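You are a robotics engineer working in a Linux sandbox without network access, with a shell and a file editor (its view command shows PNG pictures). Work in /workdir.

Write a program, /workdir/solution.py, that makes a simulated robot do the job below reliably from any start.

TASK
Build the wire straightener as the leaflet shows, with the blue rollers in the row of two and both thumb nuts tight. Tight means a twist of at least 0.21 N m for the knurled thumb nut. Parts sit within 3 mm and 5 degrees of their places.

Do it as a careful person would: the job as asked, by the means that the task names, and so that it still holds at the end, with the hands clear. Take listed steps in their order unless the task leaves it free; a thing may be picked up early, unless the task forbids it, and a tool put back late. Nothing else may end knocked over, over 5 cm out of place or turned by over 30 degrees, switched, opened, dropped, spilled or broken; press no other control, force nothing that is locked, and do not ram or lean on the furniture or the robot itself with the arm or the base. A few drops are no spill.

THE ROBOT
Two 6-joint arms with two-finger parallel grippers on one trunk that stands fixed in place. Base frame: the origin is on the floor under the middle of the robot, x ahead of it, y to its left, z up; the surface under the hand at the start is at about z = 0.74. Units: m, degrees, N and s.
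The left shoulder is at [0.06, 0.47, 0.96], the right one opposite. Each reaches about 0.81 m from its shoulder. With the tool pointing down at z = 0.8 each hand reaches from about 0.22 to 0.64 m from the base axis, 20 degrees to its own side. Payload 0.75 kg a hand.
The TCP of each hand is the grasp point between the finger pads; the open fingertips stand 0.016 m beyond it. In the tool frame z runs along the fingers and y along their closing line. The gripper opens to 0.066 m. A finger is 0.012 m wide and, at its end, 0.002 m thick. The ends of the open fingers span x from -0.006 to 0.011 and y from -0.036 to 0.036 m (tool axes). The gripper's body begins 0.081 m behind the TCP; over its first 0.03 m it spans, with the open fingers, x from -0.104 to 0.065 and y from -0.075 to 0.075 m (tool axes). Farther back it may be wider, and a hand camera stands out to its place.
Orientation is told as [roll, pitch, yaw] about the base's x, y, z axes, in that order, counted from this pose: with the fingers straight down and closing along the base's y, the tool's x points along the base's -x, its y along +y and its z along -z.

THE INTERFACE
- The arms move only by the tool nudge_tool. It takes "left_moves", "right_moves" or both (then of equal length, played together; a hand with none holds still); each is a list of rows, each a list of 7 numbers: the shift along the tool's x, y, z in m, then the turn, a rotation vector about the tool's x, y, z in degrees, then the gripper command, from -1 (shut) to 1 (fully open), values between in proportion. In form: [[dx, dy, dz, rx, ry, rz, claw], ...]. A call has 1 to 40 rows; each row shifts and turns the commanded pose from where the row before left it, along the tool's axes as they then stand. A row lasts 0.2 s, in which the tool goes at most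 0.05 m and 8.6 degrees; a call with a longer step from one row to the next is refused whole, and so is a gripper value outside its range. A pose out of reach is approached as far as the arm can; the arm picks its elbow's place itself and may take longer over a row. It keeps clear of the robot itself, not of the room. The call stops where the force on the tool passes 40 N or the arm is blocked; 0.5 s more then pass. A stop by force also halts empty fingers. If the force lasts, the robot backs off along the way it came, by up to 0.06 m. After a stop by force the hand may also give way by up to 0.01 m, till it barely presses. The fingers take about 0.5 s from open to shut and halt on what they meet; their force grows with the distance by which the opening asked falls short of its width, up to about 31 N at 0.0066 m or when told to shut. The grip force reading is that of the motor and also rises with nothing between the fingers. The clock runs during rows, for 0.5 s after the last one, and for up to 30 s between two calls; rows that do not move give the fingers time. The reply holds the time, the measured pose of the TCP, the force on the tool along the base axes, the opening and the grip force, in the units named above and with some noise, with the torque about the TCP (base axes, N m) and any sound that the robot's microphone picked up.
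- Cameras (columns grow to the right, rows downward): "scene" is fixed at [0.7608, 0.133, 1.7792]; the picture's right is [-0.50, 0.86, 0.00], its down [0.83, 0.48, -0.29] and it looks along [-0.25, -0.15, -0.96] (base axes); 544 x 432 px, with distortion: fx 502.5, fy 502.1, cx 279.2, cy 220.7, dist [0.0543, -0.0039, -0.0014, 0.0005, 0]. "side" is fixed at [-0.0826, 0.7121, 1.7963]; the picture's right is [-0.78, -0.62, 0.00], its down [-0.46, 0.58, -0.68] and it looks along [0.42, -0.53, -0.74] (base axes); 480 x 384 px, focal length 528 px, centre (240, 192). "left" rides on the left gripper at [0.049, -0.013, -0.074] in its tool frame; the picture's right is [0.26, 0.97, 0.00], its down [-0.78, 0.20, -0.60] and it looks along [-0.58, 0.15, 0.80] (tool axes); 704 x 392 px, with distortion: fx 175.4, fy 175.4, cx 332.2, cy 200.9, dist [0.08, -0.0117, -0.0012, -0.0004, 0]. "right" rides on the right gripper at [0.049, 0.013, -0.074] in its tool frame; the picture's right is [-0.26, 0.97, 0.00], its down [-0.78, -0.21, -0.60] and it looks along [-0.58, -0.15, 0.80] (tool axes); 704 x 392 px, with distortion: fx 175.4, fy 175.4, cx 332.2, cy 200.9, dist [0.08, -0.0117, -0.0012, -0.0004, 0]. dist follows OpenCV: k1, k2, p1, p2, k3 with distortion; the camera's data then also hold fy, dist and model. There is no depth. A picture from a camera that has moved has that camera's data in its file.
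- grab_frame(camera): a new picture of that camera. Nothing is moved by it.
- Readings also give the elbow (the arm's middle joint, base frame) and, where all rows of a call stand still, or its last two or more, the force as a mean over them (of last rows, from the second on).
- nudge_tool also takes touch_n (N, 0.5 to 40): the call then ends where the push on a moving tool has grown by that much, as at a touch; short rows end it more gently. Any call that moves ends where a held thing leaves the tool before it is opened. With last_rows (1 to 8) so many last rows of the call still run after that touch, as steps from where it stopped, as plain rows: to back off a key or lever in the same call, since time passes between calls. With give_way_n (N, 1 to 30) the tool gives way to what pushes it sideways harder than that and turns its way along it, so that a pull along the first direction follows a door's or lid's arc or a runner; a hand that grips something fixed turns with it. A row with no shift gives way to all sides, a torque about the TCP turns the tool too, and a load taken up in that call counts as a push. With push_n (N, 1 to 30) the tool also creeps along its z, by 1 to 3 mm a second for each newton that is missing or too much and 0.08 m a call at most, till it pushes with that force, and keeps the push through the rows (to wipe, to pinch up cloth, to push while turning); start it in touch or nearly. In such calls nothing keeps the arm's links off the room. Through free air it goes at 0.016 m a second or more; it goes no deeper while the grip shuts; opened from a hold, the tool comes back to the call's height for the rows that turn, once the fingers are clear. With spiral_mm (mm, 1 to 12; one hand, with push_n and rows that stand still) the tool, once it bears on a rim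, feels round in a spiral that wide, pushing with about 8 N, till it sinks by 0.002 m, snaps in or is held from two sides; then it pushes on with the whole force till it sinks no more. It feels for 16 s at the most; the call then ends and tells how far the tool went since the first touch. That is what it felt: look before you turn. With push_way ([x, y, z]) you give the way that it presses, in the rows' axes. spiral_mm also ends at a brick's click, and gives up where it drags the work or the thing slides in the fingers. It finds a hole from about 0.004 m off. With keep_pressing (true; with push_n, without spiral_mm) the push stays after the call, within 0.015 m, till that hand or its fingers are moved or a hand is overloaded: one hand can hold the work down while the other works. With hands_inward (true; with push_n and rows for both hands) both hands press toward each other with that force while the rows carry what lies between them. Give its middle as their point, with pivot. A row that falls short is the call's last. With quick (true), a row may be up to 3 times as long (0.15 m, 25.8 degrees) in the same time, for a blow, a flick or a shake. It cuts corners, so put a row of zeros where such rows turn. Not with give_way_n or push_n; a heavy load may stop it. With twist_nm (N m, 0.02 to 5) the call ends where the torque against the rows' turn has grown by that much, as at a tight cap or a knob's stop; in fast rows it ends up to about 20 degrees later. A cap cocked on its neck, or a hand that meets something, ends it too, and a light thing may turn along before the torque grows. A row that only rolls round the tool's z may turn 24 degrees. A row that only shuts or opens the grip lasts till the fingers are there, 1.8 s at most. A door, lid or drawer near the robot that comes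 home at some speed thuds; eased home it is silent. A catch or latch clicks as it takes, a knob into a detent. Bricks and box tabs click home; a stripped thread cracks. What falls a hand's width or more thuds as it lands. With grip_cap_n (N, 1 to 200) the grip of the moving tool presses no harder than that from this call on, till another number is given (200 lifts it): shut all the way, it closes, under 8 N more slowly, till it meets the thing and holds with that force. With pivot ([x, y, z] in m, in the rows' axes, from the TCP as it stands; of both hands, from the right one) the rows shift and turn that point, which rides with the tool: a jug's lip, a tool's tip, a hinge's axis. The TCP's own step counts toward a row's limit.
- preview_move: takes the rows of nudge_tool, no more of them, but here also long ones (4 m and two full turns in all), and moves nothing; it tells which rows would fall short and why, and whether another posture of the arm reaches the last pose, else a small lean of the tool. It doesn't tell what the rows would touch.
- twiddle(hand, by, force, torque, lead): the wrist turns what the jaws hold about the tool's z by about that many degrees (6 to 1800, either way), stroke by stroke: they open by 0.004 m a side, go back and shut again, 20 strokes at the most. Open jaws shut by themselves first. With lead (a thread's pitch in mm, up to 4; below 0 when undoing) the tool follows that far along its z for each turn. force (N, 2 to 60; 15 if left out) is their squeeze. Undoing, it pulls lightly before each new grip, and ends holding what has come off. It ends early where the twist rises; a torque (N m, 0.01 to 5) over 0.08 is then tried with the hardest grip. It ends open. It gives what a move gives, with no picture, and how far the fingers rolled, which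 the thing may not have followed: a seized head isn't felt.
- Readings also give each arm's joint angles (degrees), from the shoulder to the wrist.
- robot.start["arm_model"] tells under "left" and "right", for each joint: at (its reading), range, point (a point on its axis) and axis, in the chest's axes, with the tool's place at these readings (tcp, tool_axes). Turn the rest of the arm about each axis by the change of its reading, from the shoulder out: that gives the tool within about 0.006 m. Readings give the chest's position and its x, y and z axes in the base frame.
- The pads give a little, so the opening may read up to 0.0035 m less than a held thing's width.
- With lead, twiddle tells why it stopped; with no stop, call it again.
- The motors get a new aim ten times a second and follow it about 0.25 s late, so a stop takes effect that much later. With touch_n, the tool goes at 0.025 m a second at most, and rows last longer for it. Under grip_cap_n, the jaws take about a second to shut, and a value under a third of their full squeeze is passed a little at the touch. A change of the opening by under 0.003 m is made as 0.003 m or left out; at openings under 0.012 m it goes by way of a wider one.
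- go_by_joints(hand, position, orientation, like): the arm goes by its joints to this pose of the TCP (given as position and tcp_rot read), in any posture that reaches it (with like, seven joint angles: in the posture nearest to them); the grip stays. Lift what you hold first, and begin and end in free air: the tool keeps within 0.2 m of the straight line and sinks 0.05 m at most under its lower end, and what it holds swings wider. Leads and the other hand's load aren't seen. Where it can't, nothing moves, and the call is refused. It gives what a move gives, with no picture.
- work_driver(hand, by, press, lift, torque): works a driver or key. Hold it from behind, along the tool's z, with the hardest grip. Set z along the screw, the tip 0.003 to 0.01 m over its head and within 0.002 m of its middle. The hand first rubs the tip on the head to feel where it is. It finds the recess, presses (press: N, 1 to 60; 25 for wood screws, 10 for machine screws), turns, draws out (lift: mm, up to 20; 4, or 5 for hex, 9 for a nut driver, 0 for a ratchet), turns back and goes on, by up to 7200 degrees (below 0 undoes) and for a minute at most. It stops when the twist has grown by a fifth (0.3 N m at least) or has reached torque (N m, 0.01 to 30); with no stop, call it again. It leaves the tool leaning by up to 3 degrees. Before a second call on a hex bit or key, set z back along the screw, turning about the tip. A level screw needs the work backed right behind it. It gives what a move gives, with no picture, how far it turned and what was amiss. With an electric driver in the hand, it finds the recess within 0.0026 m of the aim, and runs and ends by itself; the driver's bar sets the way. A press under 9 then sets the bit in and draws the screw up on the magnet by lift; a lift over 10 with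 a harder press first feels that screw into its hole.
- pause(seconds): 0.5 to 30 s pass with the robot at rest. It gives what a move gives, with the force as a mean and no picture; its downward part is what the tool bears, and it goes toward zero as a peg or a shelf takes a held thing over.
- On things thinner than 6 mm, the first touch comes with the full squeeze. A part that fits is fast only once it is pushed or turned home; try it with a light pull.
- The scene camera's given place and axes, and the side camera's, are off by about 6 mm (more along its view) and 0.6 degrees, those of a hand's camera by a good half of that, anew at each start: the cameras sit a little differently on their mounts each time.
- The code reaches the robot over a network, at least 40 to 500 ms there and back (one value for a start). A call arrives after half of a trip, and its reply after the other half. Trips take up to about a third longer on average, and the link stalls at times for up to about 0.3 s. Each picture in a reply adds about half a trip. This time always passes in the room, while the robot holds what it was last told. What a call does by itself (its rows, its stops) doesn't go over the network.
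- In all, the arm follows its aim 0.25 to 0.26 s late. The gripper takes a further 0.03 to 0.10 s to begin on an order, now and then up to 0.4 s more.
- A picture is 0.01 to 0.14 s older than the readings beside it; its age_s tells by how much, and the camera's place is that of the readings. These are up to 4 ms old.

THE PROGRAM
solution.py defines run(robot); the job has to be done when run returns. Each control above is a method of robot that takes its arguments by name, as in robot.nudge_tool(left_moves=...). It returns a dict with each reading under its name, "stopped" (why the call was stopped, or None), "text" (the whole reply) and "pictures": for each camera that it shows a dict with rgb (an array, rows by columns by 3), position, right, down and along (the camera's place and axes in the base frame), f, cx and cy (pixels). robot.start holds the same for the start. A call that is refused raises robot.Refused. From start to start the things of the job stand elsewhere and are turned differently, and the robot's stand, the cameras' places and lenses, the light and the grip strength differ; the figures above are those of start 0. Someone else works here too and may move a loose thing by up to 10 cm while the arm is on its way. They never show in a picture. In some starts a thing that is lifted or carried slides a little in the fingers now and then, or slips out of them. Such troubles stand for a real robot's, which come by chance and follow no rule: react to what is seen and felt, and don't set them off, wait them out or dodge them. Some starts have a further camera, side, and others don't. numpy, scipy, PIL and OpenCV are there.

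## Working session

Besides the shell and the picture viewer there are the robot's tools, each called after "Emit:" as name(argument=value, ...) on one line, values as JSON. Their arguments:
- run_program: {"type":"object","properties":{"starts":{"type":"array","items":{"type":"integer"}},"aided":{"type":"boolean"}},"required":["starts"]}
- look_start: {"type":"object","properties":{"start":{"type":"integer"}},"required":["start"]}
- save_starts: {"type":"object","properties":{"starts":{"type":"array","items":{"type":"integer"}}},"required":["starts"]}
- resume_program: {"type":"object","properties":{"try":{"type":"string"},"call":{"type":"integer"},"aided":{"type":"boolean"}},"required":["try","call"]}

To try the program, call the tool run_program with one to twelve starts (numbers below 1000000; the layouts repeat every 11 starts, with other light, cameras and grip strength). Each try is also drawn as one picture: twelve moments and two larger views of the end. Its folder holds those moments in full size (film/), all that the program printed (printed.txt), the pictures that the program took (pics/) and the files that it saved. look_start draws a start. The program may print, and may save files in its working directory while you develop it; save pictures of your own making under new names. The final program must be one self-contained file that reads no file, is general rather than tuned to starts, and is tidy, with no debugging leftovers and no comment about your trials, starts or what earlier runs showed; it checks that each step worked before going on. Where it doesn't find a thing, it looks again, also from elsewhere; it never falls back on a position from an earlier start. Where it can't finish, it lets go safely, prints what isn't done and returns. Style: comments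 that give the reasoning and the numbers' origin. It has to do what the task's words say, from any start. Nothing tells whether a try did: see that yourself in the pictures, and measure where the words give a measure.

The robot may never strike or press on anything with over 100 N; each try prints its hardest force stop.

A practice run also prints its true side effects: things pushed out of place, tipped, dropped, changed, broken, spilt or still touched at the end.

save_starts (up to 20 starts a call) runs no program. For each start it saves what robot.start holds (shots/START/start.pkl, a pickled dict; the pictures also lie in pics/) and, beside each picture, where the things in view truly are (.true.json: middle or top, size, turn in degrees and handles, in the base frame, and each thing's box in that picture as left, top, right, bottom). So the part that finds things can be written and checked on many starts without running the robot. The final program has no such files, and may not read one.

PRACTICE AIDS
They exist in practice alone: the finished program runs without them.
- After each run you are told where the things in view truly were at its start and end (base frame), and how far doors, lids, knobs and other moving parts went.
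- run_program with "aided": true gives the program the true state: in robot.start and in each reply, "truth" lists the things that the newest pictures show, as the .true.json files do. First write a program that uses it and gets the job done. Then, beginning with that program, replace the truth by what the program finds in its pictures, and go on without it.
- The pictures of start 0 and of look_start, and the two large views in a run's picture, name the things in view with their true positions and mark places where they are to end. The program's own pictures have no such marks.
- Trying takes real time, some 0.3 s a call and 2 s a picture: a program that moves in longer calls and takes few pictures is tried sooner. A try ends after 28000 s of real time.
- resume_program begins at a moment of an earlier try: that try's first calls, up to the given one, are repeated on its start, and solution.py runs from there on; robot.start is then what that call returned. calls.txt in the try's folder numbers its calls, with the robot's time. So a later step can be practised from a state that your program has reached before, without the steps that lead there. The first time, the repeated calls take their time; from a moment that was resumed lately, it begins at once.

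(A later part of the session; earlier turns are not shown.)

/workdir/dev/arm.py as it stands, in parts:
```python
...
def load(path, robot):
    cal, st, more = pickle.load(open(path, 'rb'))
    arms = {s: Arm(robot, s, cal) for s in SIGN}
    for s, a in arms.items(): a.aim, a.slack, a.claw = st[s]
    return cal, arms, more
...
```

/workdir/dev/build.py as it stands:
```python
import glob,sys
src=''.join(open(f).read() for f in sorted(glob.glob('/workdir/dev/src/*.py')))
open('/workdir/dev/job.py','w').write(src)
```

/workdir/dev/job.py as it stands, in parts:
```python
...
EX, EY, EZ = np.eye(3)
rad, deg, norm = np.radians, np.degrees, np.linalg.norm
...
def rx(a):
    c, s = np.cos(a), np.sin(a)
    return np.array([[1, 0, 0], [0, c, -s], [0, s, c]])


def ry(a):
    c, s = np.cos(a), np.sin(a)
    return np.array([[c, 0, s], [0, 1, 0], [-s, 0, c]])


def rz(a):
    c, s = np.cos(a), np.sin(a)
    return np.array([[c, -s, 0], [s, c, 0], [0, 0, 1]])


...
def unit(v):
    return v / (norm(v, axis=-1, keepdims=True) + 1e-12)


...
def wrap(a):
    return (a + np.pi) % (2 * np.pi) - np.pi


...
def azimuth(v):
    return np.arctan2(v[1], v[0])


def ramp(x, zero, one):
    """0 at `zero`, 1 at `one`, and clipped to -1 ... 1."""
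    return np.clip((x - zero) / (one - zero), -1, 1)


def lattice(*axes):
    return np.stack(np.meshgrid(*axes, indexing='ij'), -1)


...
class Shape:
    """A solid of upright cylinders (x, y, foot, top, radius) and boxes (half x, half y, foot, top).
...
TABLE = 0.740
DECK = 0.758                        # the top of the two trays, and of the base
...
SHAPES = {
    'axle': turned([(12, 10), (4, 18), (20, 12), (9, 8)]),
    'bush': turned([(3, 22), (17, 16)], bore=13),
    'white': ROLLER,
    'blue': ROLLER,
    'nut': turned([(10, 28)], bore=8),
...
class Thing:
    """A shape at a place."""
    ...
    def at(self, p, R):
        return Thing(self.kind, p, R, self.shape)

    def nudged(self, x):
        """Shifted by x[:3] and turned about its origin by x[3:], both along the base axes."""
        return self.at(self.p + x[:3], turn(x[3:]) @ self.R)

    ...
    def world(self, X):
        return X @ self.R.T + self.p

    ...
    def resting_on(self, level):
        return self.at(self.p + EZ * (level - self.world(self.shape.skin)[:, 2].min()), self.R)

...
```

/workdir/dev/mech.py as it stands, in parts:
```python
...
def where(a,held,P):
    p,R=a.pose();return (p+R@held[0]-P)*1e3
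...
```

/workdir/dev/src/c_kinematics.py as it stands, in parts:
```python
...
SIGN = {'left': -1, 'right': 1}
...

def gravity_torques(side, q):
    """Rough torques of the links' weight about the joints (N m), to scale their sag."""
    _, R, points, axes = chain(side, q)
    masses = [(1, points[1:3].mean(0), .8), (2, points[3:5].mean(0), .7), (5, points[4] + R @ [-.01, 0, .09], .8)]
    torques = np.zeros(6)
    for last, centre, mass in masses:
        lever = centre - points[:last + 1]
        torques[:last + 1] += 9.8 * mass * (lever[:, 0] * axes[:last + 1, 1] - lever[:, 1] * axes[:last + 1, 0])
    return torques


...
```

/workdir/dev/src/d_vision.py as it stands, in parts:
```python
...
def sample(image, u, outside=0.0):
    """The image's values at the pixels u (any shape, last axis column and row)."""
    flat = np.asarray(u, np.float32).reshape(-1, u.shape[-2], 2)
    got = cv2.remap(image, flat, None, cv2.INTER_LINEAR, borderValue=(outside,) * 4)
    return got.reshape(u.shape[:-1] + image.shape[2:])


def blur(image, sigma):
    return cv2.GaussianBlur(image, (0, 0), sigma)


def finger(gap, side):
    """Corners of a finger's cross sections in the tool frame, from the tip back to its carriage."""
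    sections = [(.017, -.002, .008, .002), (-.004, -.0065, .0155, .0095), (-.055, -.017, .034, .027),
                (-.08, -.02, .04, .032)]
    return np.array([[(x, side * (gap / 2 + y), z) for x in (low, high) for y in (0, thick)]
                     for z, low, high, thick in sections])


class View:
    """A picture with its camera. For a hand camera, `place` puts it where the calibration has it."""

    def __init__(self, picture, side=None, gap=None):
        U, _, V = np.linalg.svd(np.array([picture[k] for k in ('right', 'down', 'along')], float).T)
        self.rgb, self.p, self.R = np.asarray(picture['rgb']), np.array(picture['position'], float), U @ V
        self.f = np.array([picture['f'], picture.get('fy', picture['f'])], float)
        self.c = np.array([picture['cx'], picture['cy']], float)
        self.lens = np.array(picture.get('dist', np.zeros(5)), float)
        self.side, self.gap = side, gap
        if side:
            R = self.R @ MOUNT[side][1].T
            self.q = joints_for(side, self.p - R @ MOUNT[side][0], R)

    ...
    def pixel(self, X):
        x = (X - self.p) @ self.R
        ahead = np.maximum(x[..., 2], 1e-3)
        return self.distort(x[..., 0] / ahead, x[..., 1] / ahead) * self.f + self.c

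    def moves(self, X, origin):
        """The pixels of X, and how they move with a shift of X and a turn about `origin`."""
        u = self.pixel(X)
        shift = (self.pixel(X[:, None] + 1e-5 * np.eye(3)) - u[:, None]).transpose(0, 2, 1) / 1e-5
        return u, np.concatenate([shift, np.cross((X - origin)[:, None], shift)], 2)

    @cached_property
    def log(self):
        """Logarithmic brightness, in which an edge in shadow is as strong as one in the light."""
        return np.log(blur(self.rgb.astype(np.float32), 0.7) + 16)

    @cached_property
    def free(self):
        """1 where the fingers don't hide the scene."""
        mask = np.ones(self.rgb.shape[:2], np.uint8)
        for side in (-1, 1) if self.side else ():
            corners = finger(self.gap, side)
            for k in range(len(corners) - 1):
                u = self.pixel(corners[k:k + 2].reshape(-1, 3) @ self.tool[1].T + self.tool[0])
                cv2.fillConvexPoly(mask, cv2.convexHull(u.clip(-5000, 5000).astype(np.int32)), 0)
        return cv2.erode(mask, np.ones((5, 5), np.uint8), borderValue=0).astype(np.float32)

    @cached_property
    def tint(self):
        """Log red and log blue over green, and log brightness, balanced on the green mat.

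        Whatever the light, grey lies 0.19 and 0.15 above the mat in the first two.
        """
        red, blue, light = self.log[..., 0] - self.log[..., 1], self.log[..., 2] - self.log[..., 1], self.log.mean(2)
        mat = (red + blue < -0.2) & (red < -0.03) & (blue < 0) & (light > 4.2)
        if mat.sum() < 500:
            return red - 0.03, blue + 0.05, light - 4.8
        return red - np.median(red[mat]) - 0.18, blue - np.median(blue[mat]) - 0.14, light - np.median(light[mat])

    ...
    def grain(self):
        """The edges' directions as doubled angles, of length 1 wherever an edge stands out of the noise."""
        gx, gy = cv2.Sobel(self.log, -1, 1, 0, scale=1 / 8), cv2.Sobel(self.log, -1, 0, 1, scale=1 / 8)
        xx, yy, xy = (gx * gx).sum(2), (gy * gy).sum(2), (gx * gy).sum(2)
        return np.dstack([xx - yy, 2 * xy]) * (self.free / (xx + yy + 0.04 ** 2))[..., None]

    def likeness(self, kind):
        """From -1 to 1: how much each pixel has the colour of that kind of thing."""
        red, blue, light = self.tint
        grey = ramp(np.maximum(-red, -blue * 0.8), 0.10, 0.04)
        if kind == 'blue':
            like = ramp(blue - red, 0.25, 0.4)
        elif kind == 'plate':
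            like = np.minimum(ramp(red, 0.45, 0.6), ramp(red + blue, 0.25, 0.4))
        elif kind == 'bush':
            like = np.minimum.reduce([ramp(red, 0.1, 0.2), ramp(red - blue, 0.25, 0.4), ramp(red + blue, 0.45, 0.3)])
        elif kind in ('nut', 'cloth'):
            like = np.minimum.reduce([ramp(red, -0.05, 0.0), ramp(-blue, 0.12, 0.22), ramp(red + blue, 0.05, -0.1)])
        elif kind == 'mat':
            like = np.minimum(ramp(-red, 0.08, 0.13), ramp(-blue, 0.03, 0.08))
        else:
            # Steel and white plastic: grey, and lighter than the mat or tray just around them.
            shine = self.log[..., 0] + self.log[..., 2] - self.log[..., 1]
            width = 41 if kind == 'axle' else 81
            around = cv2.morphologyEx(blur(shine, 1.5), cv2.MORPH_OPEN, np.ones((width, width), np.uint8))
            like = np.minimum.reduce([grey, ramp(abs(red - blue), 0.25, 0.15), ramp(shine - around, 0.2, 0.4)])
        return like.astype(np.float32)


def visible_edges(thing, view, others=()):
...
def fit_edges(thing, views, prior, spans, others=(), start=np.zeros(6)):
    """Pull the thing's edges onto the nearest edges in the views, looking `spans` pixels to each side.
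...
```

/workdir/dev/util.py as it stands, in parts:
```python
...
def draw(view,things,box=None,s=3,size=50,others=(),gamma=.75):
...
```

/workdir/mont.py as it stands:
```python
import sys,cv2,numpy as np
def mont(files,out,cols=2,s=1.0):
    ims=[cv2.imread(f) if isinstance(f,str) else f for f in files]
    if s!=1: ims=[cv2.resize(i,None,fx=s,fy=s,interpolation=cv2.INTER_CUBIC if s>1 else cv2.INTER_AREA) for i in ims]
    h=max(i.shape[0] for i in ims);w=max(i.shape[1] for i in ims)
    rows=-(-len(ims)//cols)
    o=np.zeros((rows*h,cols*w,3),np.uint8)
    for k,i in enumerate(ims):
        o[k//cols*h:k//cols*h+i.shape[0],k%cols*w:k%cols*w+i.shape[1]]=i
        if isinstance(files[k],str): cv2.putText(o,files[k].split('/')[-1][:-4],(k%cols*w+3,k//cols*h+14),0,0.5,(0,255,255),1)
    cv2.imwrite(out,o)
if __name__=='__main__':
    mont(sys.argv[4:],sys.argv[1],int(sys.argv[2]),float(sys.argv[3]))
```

View /workdir/v/m.png

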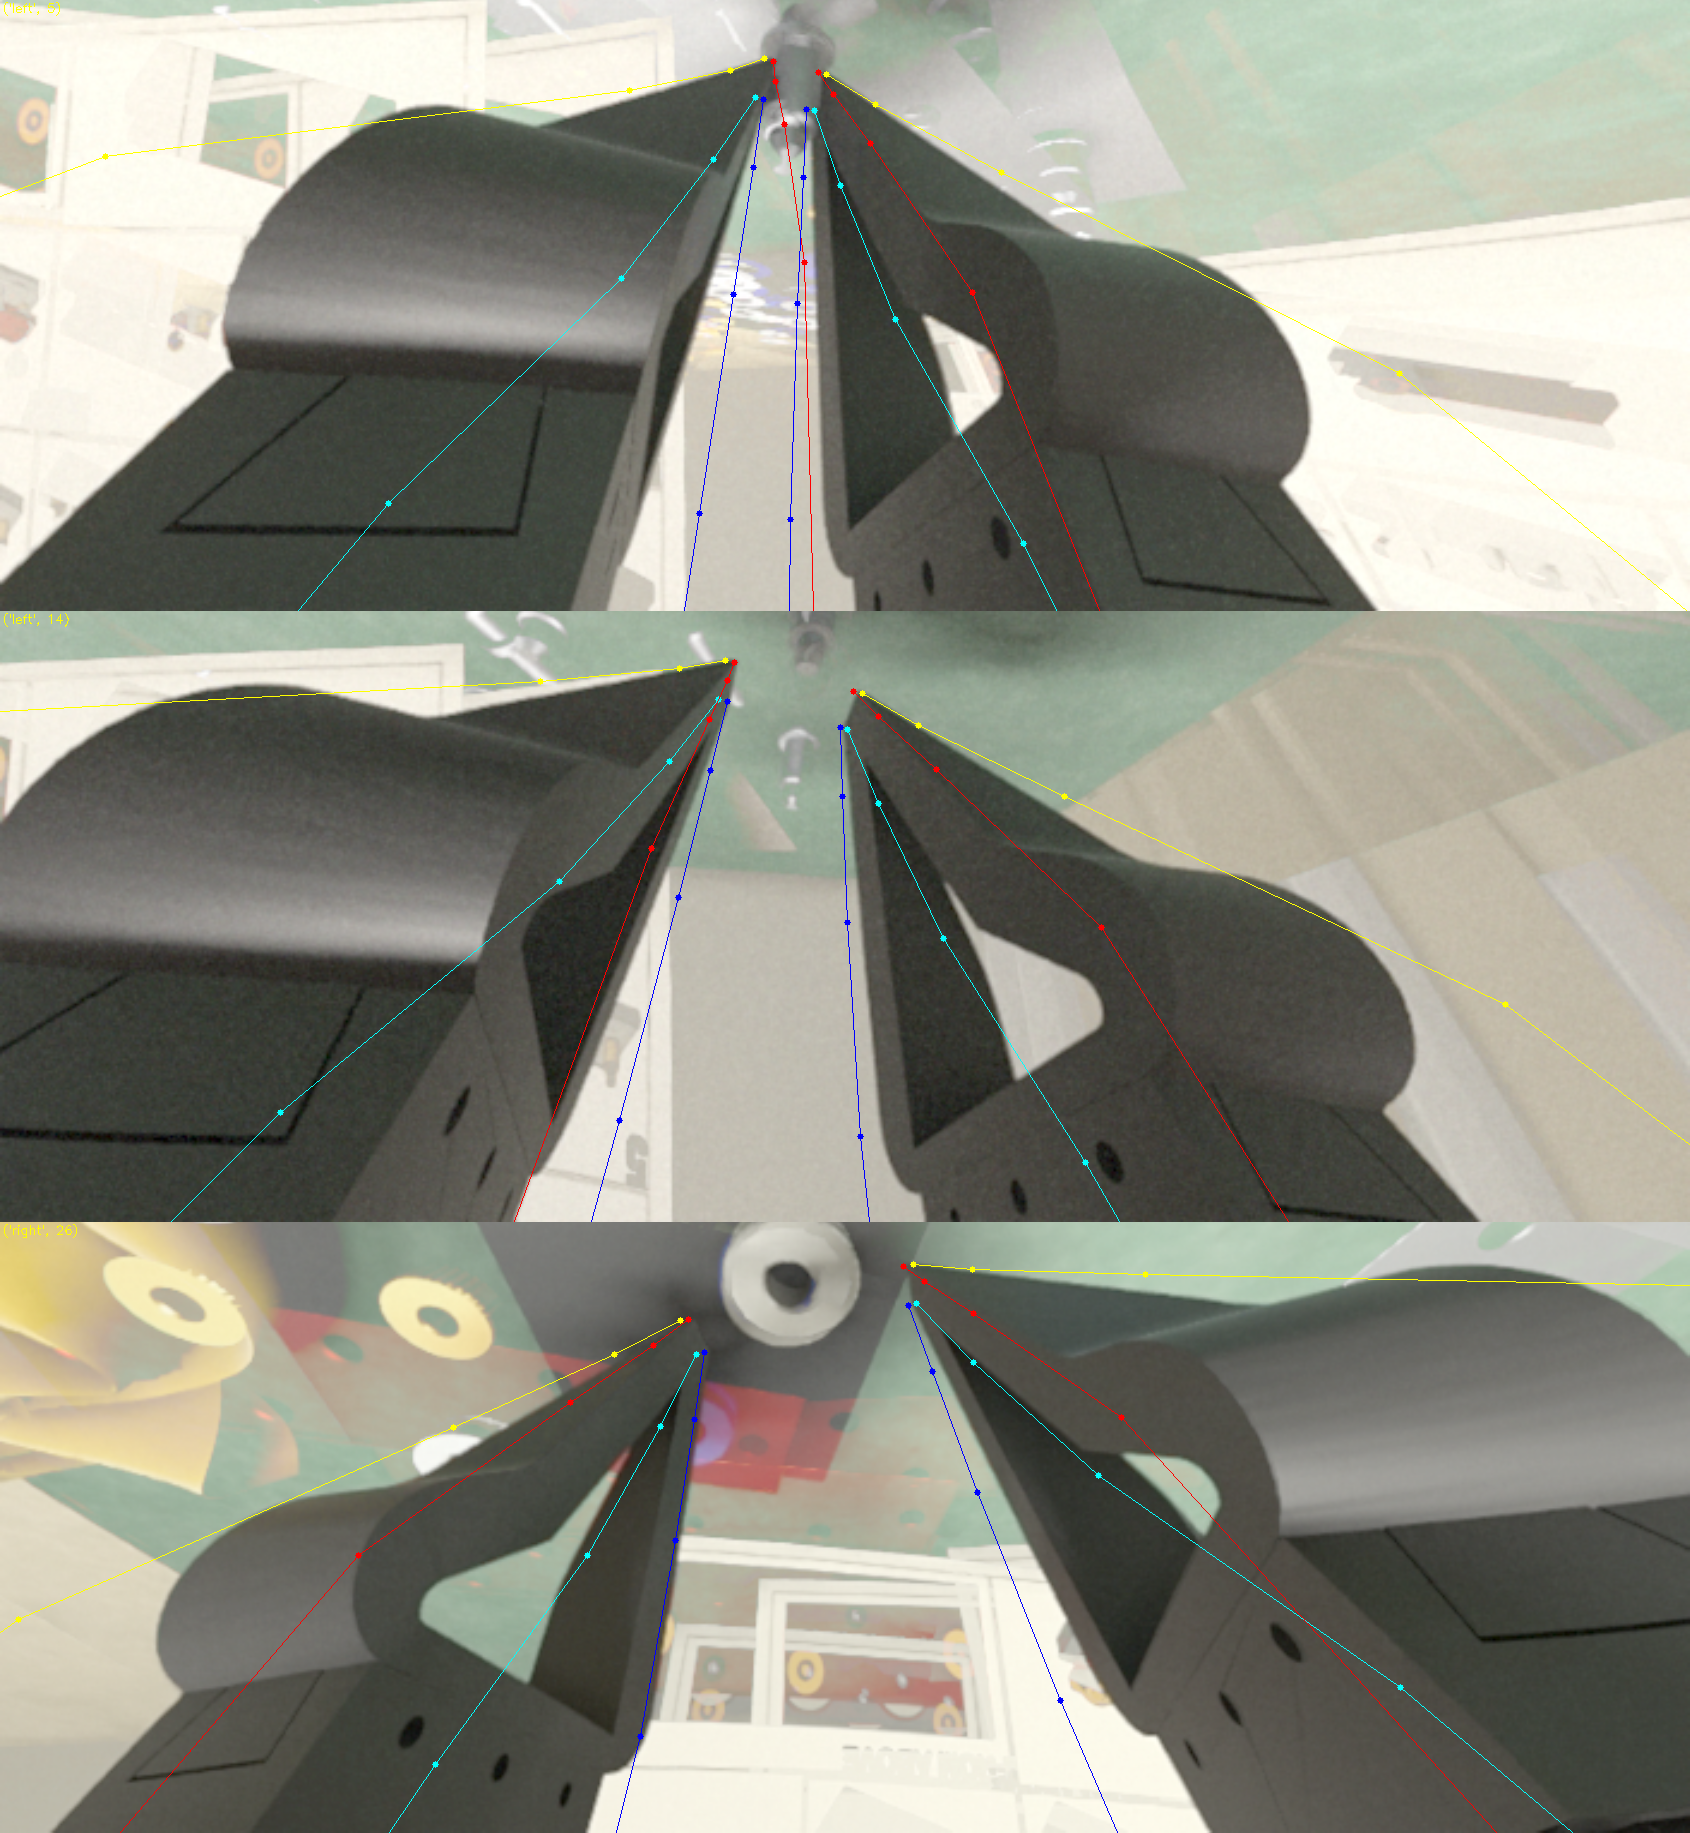

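```bash
cd /workdir/dev && python3 - <<'E'
s=open('src/d_vision.py').read()
a=s.index('def finger(');b=s.index('class View')
s=s[:a]+s[b:]
s=s.replace("""        self.side, self.gap = side, gap
        if side:
""","""        self.side, self.gap, self.cached = side, gap, (None, None)
        if side:
            self.rgb = self.rgb[:290]               # below that there are only the fingers
""")
s=s.replace("np.ones((5, 5), np.uint8), borderValue=0).astype(np.float32)","np.ones((5, 5), np.uint8), borderValue=0)")
s=s.replace("""    @cached_property
    def tint(self):""","""    def tint(self):""").replace("self.tint\n","self.tint()\n")
s=s.replace("""        return like.astype(np.float32)
""","""        return like.astype(np.float32) * self.free

    def layers(self, kind, sigma):
        \"\"\"Edge directions and colour likeness in one image, blurred for a search in coarse steps.\"\"\"
        if self.cached[0] != (kind, sigma):
            colour = self.likeness(kind) if kind in COLOURED else np.zeros_like(self.grain[..., 0])
            self.cached = (kind, sigma), blur(np.dstack([self.grain * max(1.0, sigma / 1.5), colour]), sigma)
        return self.cached[1]
""")
s=s.replace("class View:","COLOURED = ('axle', 'bush', 'white', 'blue', 'nut', 'plate')\n\n\nclass View:")
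s+='''def template(thing, view, others=(), cells=15):
    """Pixels on the thing's edges and faces, how they move with it, and their weights for View.layers."""
    X, T = visible_edges(thing, view, others)
    across = np.linalg.svd((thing.p - view.p)[None])[2][1:]
    steps = np.linspace(-1, 1, cells) * thing.shape.radius
    rays = thing.p - view.p + lattice(steps, steps).reshape(-1, 2) @ across
    depth = thing.depth(view.p, rays)
    for other in others:
        depth[other.depth(view.p, rays) < depth] = np.inf
    Y = view.p + rays[depth < np.inf] * depth[depth < np.inf, None]
    own = thing.own(Y)
    for x, y, _, _, r in thing.shape.holes:
        own[np.hypot(own[:, 0] - x, own[:, 1] - y) < r] = np.nan
    Y = Y[np.isfinite(own[:, 0])]
    u, J = view.moves(np.r_[X, Y], thing.p)
    a, b = unit(np.einsum('nij,nj->ni', J[:len(X), :, :3], T)).T
    weights = np.zeros((len(u), 3), np.float32)
    weights[:len(X), :2] = np.c_[b * b - a * a, -2 * a * b] * thing.shape.step / (8 * thing.shape.radius)
    weights[len(X):, 2] = 2 / cells ** 2
    return u, J, weights


def match(thing, views, moves, sigma, others=(), cells=15):
    """How well the views show the thing after each of the small `moves` (shift, turn)."""
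    score = np.zeros(len(moves))
    for view in views:
        u, J, weights = template(thing, view, others, cells)
        if len(u):
            moved = (moves @ J.reshape(-1, 6).T).reshape(len(moves), -1, 2) + u
            score += sample(view.layers(thing.kind, sigma), moved).reshape(len(moves), -1) @ weights.ravel()
    return score / len(views)


def quality(thing, views, others=()):
    """The mean agreement of the edges and of the colour, each 1 at best."""
    got, most = np.zeros(2), np.full(2, 1e-9)
    for view in views:
        u, _, weights = template(thing, view, others, 25)
        if len(u):
            seen = sample(view.layers(thing.kind, 0.6), u) * weights
            got += seen[:, :2].sum(), seen[:, 2].sum()
            most += norm(weights[:, :2], axis=1).sum(), weights[:, 2] @ sample(view.free, u)
    return got / most


def locate(thing, views, prior, others=()):
    """fit_edges from the best of many random moves, where `prior` is too wide for the edges alone."""
    draws = np.random.default_rng(0).multivariate_normal(np.zeros(6), prior, 1500)
    scatter = max(np.median(norm(view.moves(thing.world(thing.shape.skin[::7]), thing.p)[1] @ draws[:20].T, axis=1))
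                  for view in views)
    starts, spans = [np.zeros(6)], [3, 2, 2]
    if scatter > 2:
        sigma = 1.5 if scatter < 8 else 3.0
        scores = np.concatenate([match(thing, views, part, sigma, others) for part in np.split(1.3 * draws, 3)])
        starts += list(1.3 * draws[np.argsort(-scores)[:2 if scatter < 8 else 6]])
        spans = [4, 3, 2, 2] if scatter < 8 else [8, 6, 4, 3, 2, 2]
    weight = np.linalg.inv(prior)
    fits = [fit_edges(thing, views, prior, spans, others, x) for x in starts]
    return max(fits, key=lambda fit: fit[2] - fit[0] @ weight @ fit[0] / 2)


def spread(level, height, tilt, yaw):
    """A covariance of a pose from standard deviations in m and degrees."""
    return np.diag(np.r_[level, level, height, rad([tilt, tilt, yaw])] ** 2)


# ============================================================================ finding things

CELL = 0.003
TOP = lattice(np.arange(0.19, 0.85, CELL), np.arange(-0.66, 0.66, CELL), [0.0])[:, :, 0]     # the table in cells


def from_above(view, image, z):
    return sample(image, view.pixel(TOP + z * EZ))


def best_place(patches, yaws, allowed=True):
    """Where a pattern fits best. A patch is a map and its rectangles (x0, x1, y0, y1, weight)."""
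    best = (-np.inf,)
    reach = np.arange(-75, 76) * CELL
    for yaw in rad(yaws):
        x, y = np.moveaxis(lattice(reach, reach) @ rz(yaw)[:2, :2], -1, 0)
        score = 0
        for image, *rectangles in patches:
            inside = [((x0 < x) & (x < x1) & (y0 < y) & (y < y1), w) for x0, x1, y0, y1, w in rectangles]
            kernel = sum(mask * w / mask.sum() for mask, w in inside)
            score = score + cv2.filter2D(image, -1, kernel.astype(np.float32), borderType=cv2.BORDER_CONSTANT)
        score = np.where(allowed, score, -9)
        k = np.unravel_index(score.argmax(), score.shape)
        best = max(best, (score[k], yaw, k), key=lambda entry: entry[0])
    return best[0], TOP[best[2]], rz(best[1])


def framed(a, b, rim=0.015):
    """Rectangles that weigh the mean inside half sizes a, b against the mean of a rim around."""
    share = a * b / ((a + rim) * (b + rim) - a * b)
    return (-a, a, -b, b, 1 + share), (-a - rim, a + rim, -b - rim, b + rim, -1 - share)


def outline(view):
    """The large things in the scene camera's picture, as {name: (score, thing)}, good to about 15 mm."""
    found, mat, light = {}, view.likeness('mat'), view.tint()[2].astype(np.float32)

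    # The leaflet leans back by 28 degrees; its lower edge is where paper meets mat.
    paper = from_above(view, np.minimum(-mat, ramp(light, 0.0, 0.2)), TABLE)
    score, p, R = best_place([(paper, (0, .012, -.21, .21, .5), (0, .05, -.19, .19, .5), (-.03, 0, -.23, .23, -.7),
                               (0, .012, -.24, -.21, -.15), (0, .012, .21, .24, -.15))], range(-30, 31, 2))
    leaflet = Thing('leaflet', p + TABLE * EZ, R @ ry(rad(28)))
    found['leaflet'] = score / 2, leaflet
    shown = (leaflet.depth(view.p, TOP + DECK * EZ - view.p) > 1).astype(np.float32)

    def above(image, z):
        return from_above(view, image, z) * shown

    dark = above(np.minimum(-mat, ramp(light, 0.3, 0.1)), DECK)
    solid = above(-mat, DECK)
    for side, s in SIGN.items():
        score, p, R = best_place([(dark, (-.1, .1, -.13, .13, 1)), (solid, *framed(.1, .13))], range(-20, 21, 2),
                                 (-s * TOP[..., 1] > 0.1) & (TOP[..., 0] > 0.32))
        found[side] = score / 3, Thing('tray', p + DECK * EZ, R)

    brass = above(view.likeness('nut'), DECK + 0.02)
    score, p, R = best_place([(solid, *framed(.108, .038)), (brass, (-.103, -.085, -.009, .009, .4), (.085, .103, -.009, .009, .4))],
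                             range(0, 180, 4))
    found['base'] = score / 2.8, Thing('base', p + DECK * EZ, R)

    score, p, R = best_place([(above(view.likeness('plate'), DECK + 0.015), *framed(.108, .026))], range(0, 180, 4))
    found['plate'] = score / 2, Thing('plate', p + (DECK + 0.012) * EZ, R)

    # The cloth: whatever is yellow over more than a nut's width, as a heap 5 cm high.
    yellow = blur(above(np.minimum(view.likeness('cloth'), ramp(-view.tint()[1], 0.35, 0.5)).astype(np.float32), DECK), 4) > 0
    heap = TOP[::5, ::5][cv2.morphologyEx(yellow.astype(np.uint8), cv2.MORPH_OPEN, np.ones((11, 11), np.uint8))[::5, ::5] > 0]
    if len(heap):
        middle = heap.mean(0)
        found['cloth'] = 1, Thing('cloth', middle + TABLE * EZ,
                                  shape=Shape([(x, y, 0, .045, .012) for x, y, _ in heap - middle], step=0.02))
    return found


def seeds(kind, views):
    """Places where the views agree on that kind's colour, best first."""
    radius = SHAPES[kind].radius * (0.4 if kind == 'axle' else 0.8)
    disc = (norm(lattice(*[np.arange(-6, 7) * CELL] * 2), axis=2) < radius).astype(np.float32)
    votes = []
    for z in (TABLE + 0.008, DECK + 0.007):
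        seen, like = 0.3, 0
        for view in views:
            u = view.pixel(TOP + z * EZ)
            near = (norm(TOP + z * EZ - view.p, axis=2) < 0.33) * sample(view.free, u)
            seen, like = seen + near, like + near * (1 + sample(view.layers(kind, 1.5)[..., 2], u)) / 2
        votes.append(cv2.filter2D(like / seen, -1, disc / disc.sum()))
    vote = np.maximum(*votes)
    peaks = (vote > 0.2) & (vote >= cv2.dilate(vote, np.ones((9, 9), np.uint8)))
    return TOP[peaks][np.argsort(-vote[peaks])]


def best_views(p, views, others=(), count=3):
    """The nearest views that show the surroundings of p."""
    X = p + lattice(*[[-0.012, 0.012]] * 2, [0.0]).reshape(-1, 3)

    def worth(view):
        shown = sample(view.free, view.pixel(X)) > 0
        for other in others:
            shown &= other.depth(view.p, X - view.p) > 0.9
        return shown.mean() ** 2 / norm(view.p - p)

    return [view for view in sorted(views, key=worth, reverse=True)[:count] if worth(view) > 1.5]


# The tilts (degrees) at which a part rests on a flat top, and those at which it may lean on an edge.
RESTING = {'axle': (0, 99), 'bush': (0, 100, 180), 'white': (0, 90), 'blue': (0, 90), 'nut': (0, 90)}
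LEANING = {'axle': (30, 55, 75, 120), 'bush': (30, 60, 130), 'white': (20, 42, 65), 'blue': (20, 42, 65), 'nut': (25, 55)}
SYMMETRIC = ('white', 'blue', 'nut')


def identify(kind, seed, views, levels, others=(), reach=0.012):
    """The pose of a part of that kind near `seed` that fits the views best, resting on one of the levels."""
    steps = np.linspace(-reach, reach, 11)
    moves = np.pad(lattice(steps, steps).reshape(-1, 2), ((0, 0), (0, 4)))
    fits = []
    for tilts in (RESTING[kind][:1], RESTING[kind][1:], LEANING[kind]):
        guesses = []
        for level in levels:
            for tilt in tilts:
                count = 1 if tilt % 180 == 0 else 10 if tilt == 90 else int(4 + 16 * np.sin(rad(tilt)))
                for yaw in np.arange(count) * (np.pi if tilt == 90 else 2 * np.pi) / count:
                    part = Thing(kind, seed, rz(yaw) @ ry(rad(tilt))).resting_on(level)
                    scores = match(part, views, moves, 1.5, others)
                    guesses.append((scores.max(), part.nudged(moves[scores.argmax()])))
        for _, part in sorted(guesses, key=lambda guess: -guess[0])[:1 if tilts == (0,) else 3]:
            upright = np.sin(part.tilt) < 0.01
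            prior = spread(0.003, 0.001, 0.5, 0.5) if upright else spread(0.004, 0.002, 8, 8)
            part = part.nudged(fit_edges(part, views, prior, [3, 3, 2, 2], others)[0])
            # A pose with fewer freedoms is the likelier one at an equal fit.
            bonus = 1.1 if upright else 1.05 if tilts is not LEANING[kind] else 1
            fits.append((bonus * match(part, views, np.zeros((1, 6)), 0.6, others, 25)[0], part))
        part = max(fits, key=lambda fit: fit[0])[1]
        edges, colour = quality(part, views, others)
        if edges > 0.6 and colour > 0.3:
            break
    if kind in SYMMETRIC and part.R[2, 2] < 0:
        part = part.at(part.p, part.R @ rx(np.pi))
    return part, edges, colour


'''
open('src/d_vision.py','w').write(s)
s=open('src/c_kinematics.py').read()
s=s.replace('''def gravity_torques''','''def finger(gap, side):
    """Corners of a finger's cross sections in the tool frame, from the tip back to its carriage."""
    sections = [(.017, -.002, .008, 0, .002), (-.004, -.006, .0135, .001, .008), (-.03, -.011, .021, .003, .016),
                (-.055, -.015, .031, .005, .03), (-.078, -.015, .026, .007, .035)]
    return np.array([[(x, side * (gap / 2 + y), z) for x in (low, high) for y in (inner, outer)]
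                     for z, low, high, inner, outer in sections])


def gravity_torques''')
open('src/c_kinematics.py','w').write(s)
E
cat > s1.py <<'E'
from util import *
ims=[]
for s in range(31):
    st=pickle.load(open(f'../shots/{s}/start.pkl','rb'));v=View(st['pictures']['scene']);t=time.time();F=outline(v)
    tr=[x for f in glob.glob(f'../shots/{s}/pics/*.true.json') for x in json.load(open(f)) if 'base' in x['name']][0]
    b=F['base'][1];print(s,' '.join(f'{k}:{F[k][0]:.2f}' for k in F),(b.p-tr['centre'])[:2]*1e3,'%.0f'%deg(wrap(2*(azimuth(b.R[:,0])-rad(tr['yaw'])))/2),'%.1fs'%(time.time()-t))
    if s in (2,4,6,8,9,14,23,27,30): ims.append(draw(v,[f[1] for f in F.values()],box=(0,0,544,432),s=1,gamma=1))
mont(ims,'../v/m.png',3)
E
python3 s1.py
```

```text
Traceback (most recent call last):
  File "/workdir/dev/s1.py", line 5, in <module>
    tr=[x for f in glob.glob(f'../shots/{s}/pics/*.true.json') for x in json.load(open(f)) if 'base' in x['name']][0]
                                                                                                        ~^^^^^^^^
TypeError: string indices must be integers, not 'str'
```

View /workdir/v/m.png

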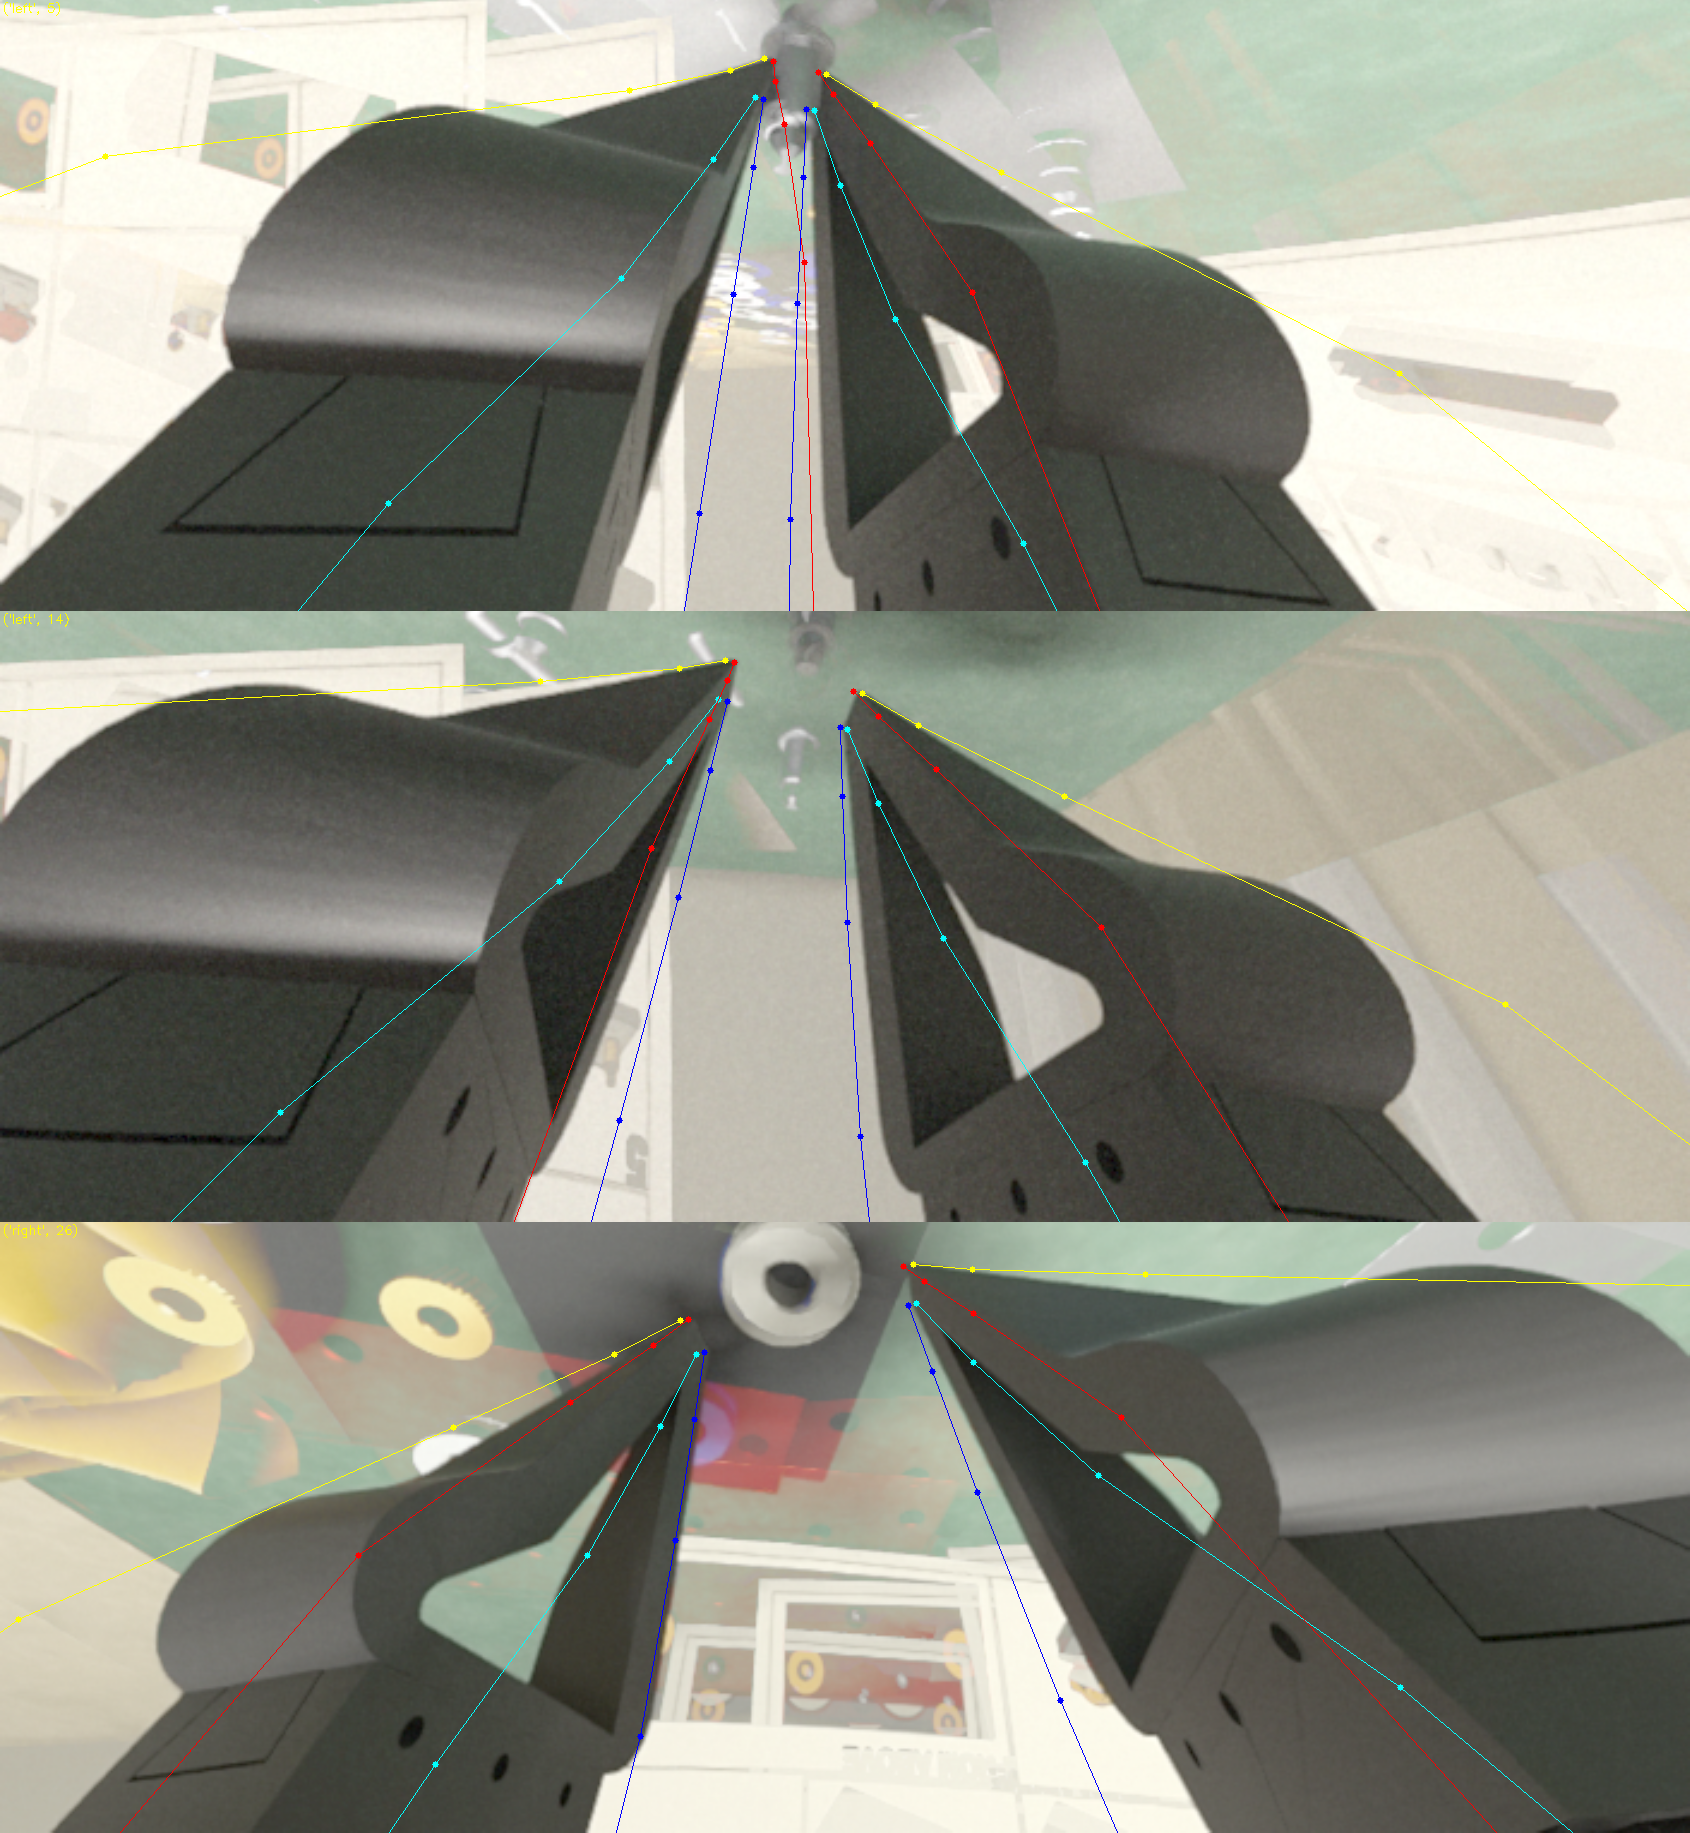

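```bash
cd /workdir; ls; ls dev dev/src; wc -l dev/src/*.py dev/*.py; cat dev/build.py; cat dev/util.py
```

```text
crop.py
dev
mont.py
pics
runs
shots
solution.py
start0
v
dev:
__pycache__
arm.py
build.py
cal_s0.pkl
core.py
job.py
m1.py
m2.py
mech.py
old
s1.py
src
util.py

dev/src:
a_geometry.py
b_shapes.py
c_kinematics.py
d_vision.py
   72 dev/src/a_geometry.py
  146 dev/src/b_shapes.py
  146 dev/src/c_kinematics.py
  369 dev/src/d_vision.py
  108 dev/arm.py
    3 dev/build.py
  247 dev/core.py
  733 dev/job.py
   16 dev/m1.py
   20 dev/m2.py
   44 dev/mech.py
    8 dev/s1.py
   29 dev/util.py
 1941 total
import glob,sys
src=''.join(open(f).read() for f in sorted(glob.glob('/workdir/dev/src/*.py')))
open('/workdir/dev/job.py','w').write(src)
import os,sys,json,glob,pickle,time
sys.path.insert(0,'/workdir');sys.path.insert(0,'/workdir/dev')
import build
from job import *
from mont import mont
np.set_printoptions(suppress=True,linewidth=200,precision=2)
def picture(png):
    d=json.load(open(png[:-4]+'.json'));d['rgb']=cv2.imread(png)[...,::-1].copy();return d
def draw(view,things,box=None,s=3,size=50,others=(),gamma=.75):
    if box is None:
        u=view.pixel(things[0].p).astype(int);box=(u[0]-size,u[1]-size,u[0]+size,u[1]+size)
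    M=np.array([[s,0,-box[0]*s],[0,s,-box[1]*s]],float)
    im=cv2.warpAffine(np.ascontiguousarray(view.rgb[...,::-1]),M,(int((box[2]-box[0])*s),int((box[3]-box[1])*s)),flags=cv2.INTER_CUBIC)
    im=(255*(im/255.)**gamma).astype(np.uint8)
    for t in things:
        X,T=visible_edges(t,view,others)
        for u in (view.pixel(X)-box[:2])*s:
            if 0<=u[0]<im.shape[1]-1 and 0<=u[1]<im.shape[0]-1: im[int(u[1]):int(u[1])+2,int(u[0]):int(u[0])+2]=(255,0,255)
    return im
def label(im,t,y=12): cv2.putText(im,str(t),(2,y),0,.42,(0,255,255),1);return im
def old_views(run,pkl):
    import core
    old=pickle.load(open(pkl,'rb'))[0];cal=Calibration();cal.x,cal.P=old.x.copy(),old.P.copy();cal.x[[12,40]]+=.001
    L=[l for l in pickle.load(open(f'/workdir/runs/{run}/log.pkl','rb')) if l['kind']=='pic']
    F=sorted(f for f in glob.glob(f'/workdir/runs/{run}/pics/*.png') if not os.path.basename(f).startswith('000'))[-len(L):]
    V=[]
    for l,f in zip(L,F):
        v=View(picture(f),l['side'],l['gap']).place(cal);v.tag,v.name,v.truth=l['tag'],os.path.basename(f)[:3],l['truth'];V.append(v)
    return cal,V
```

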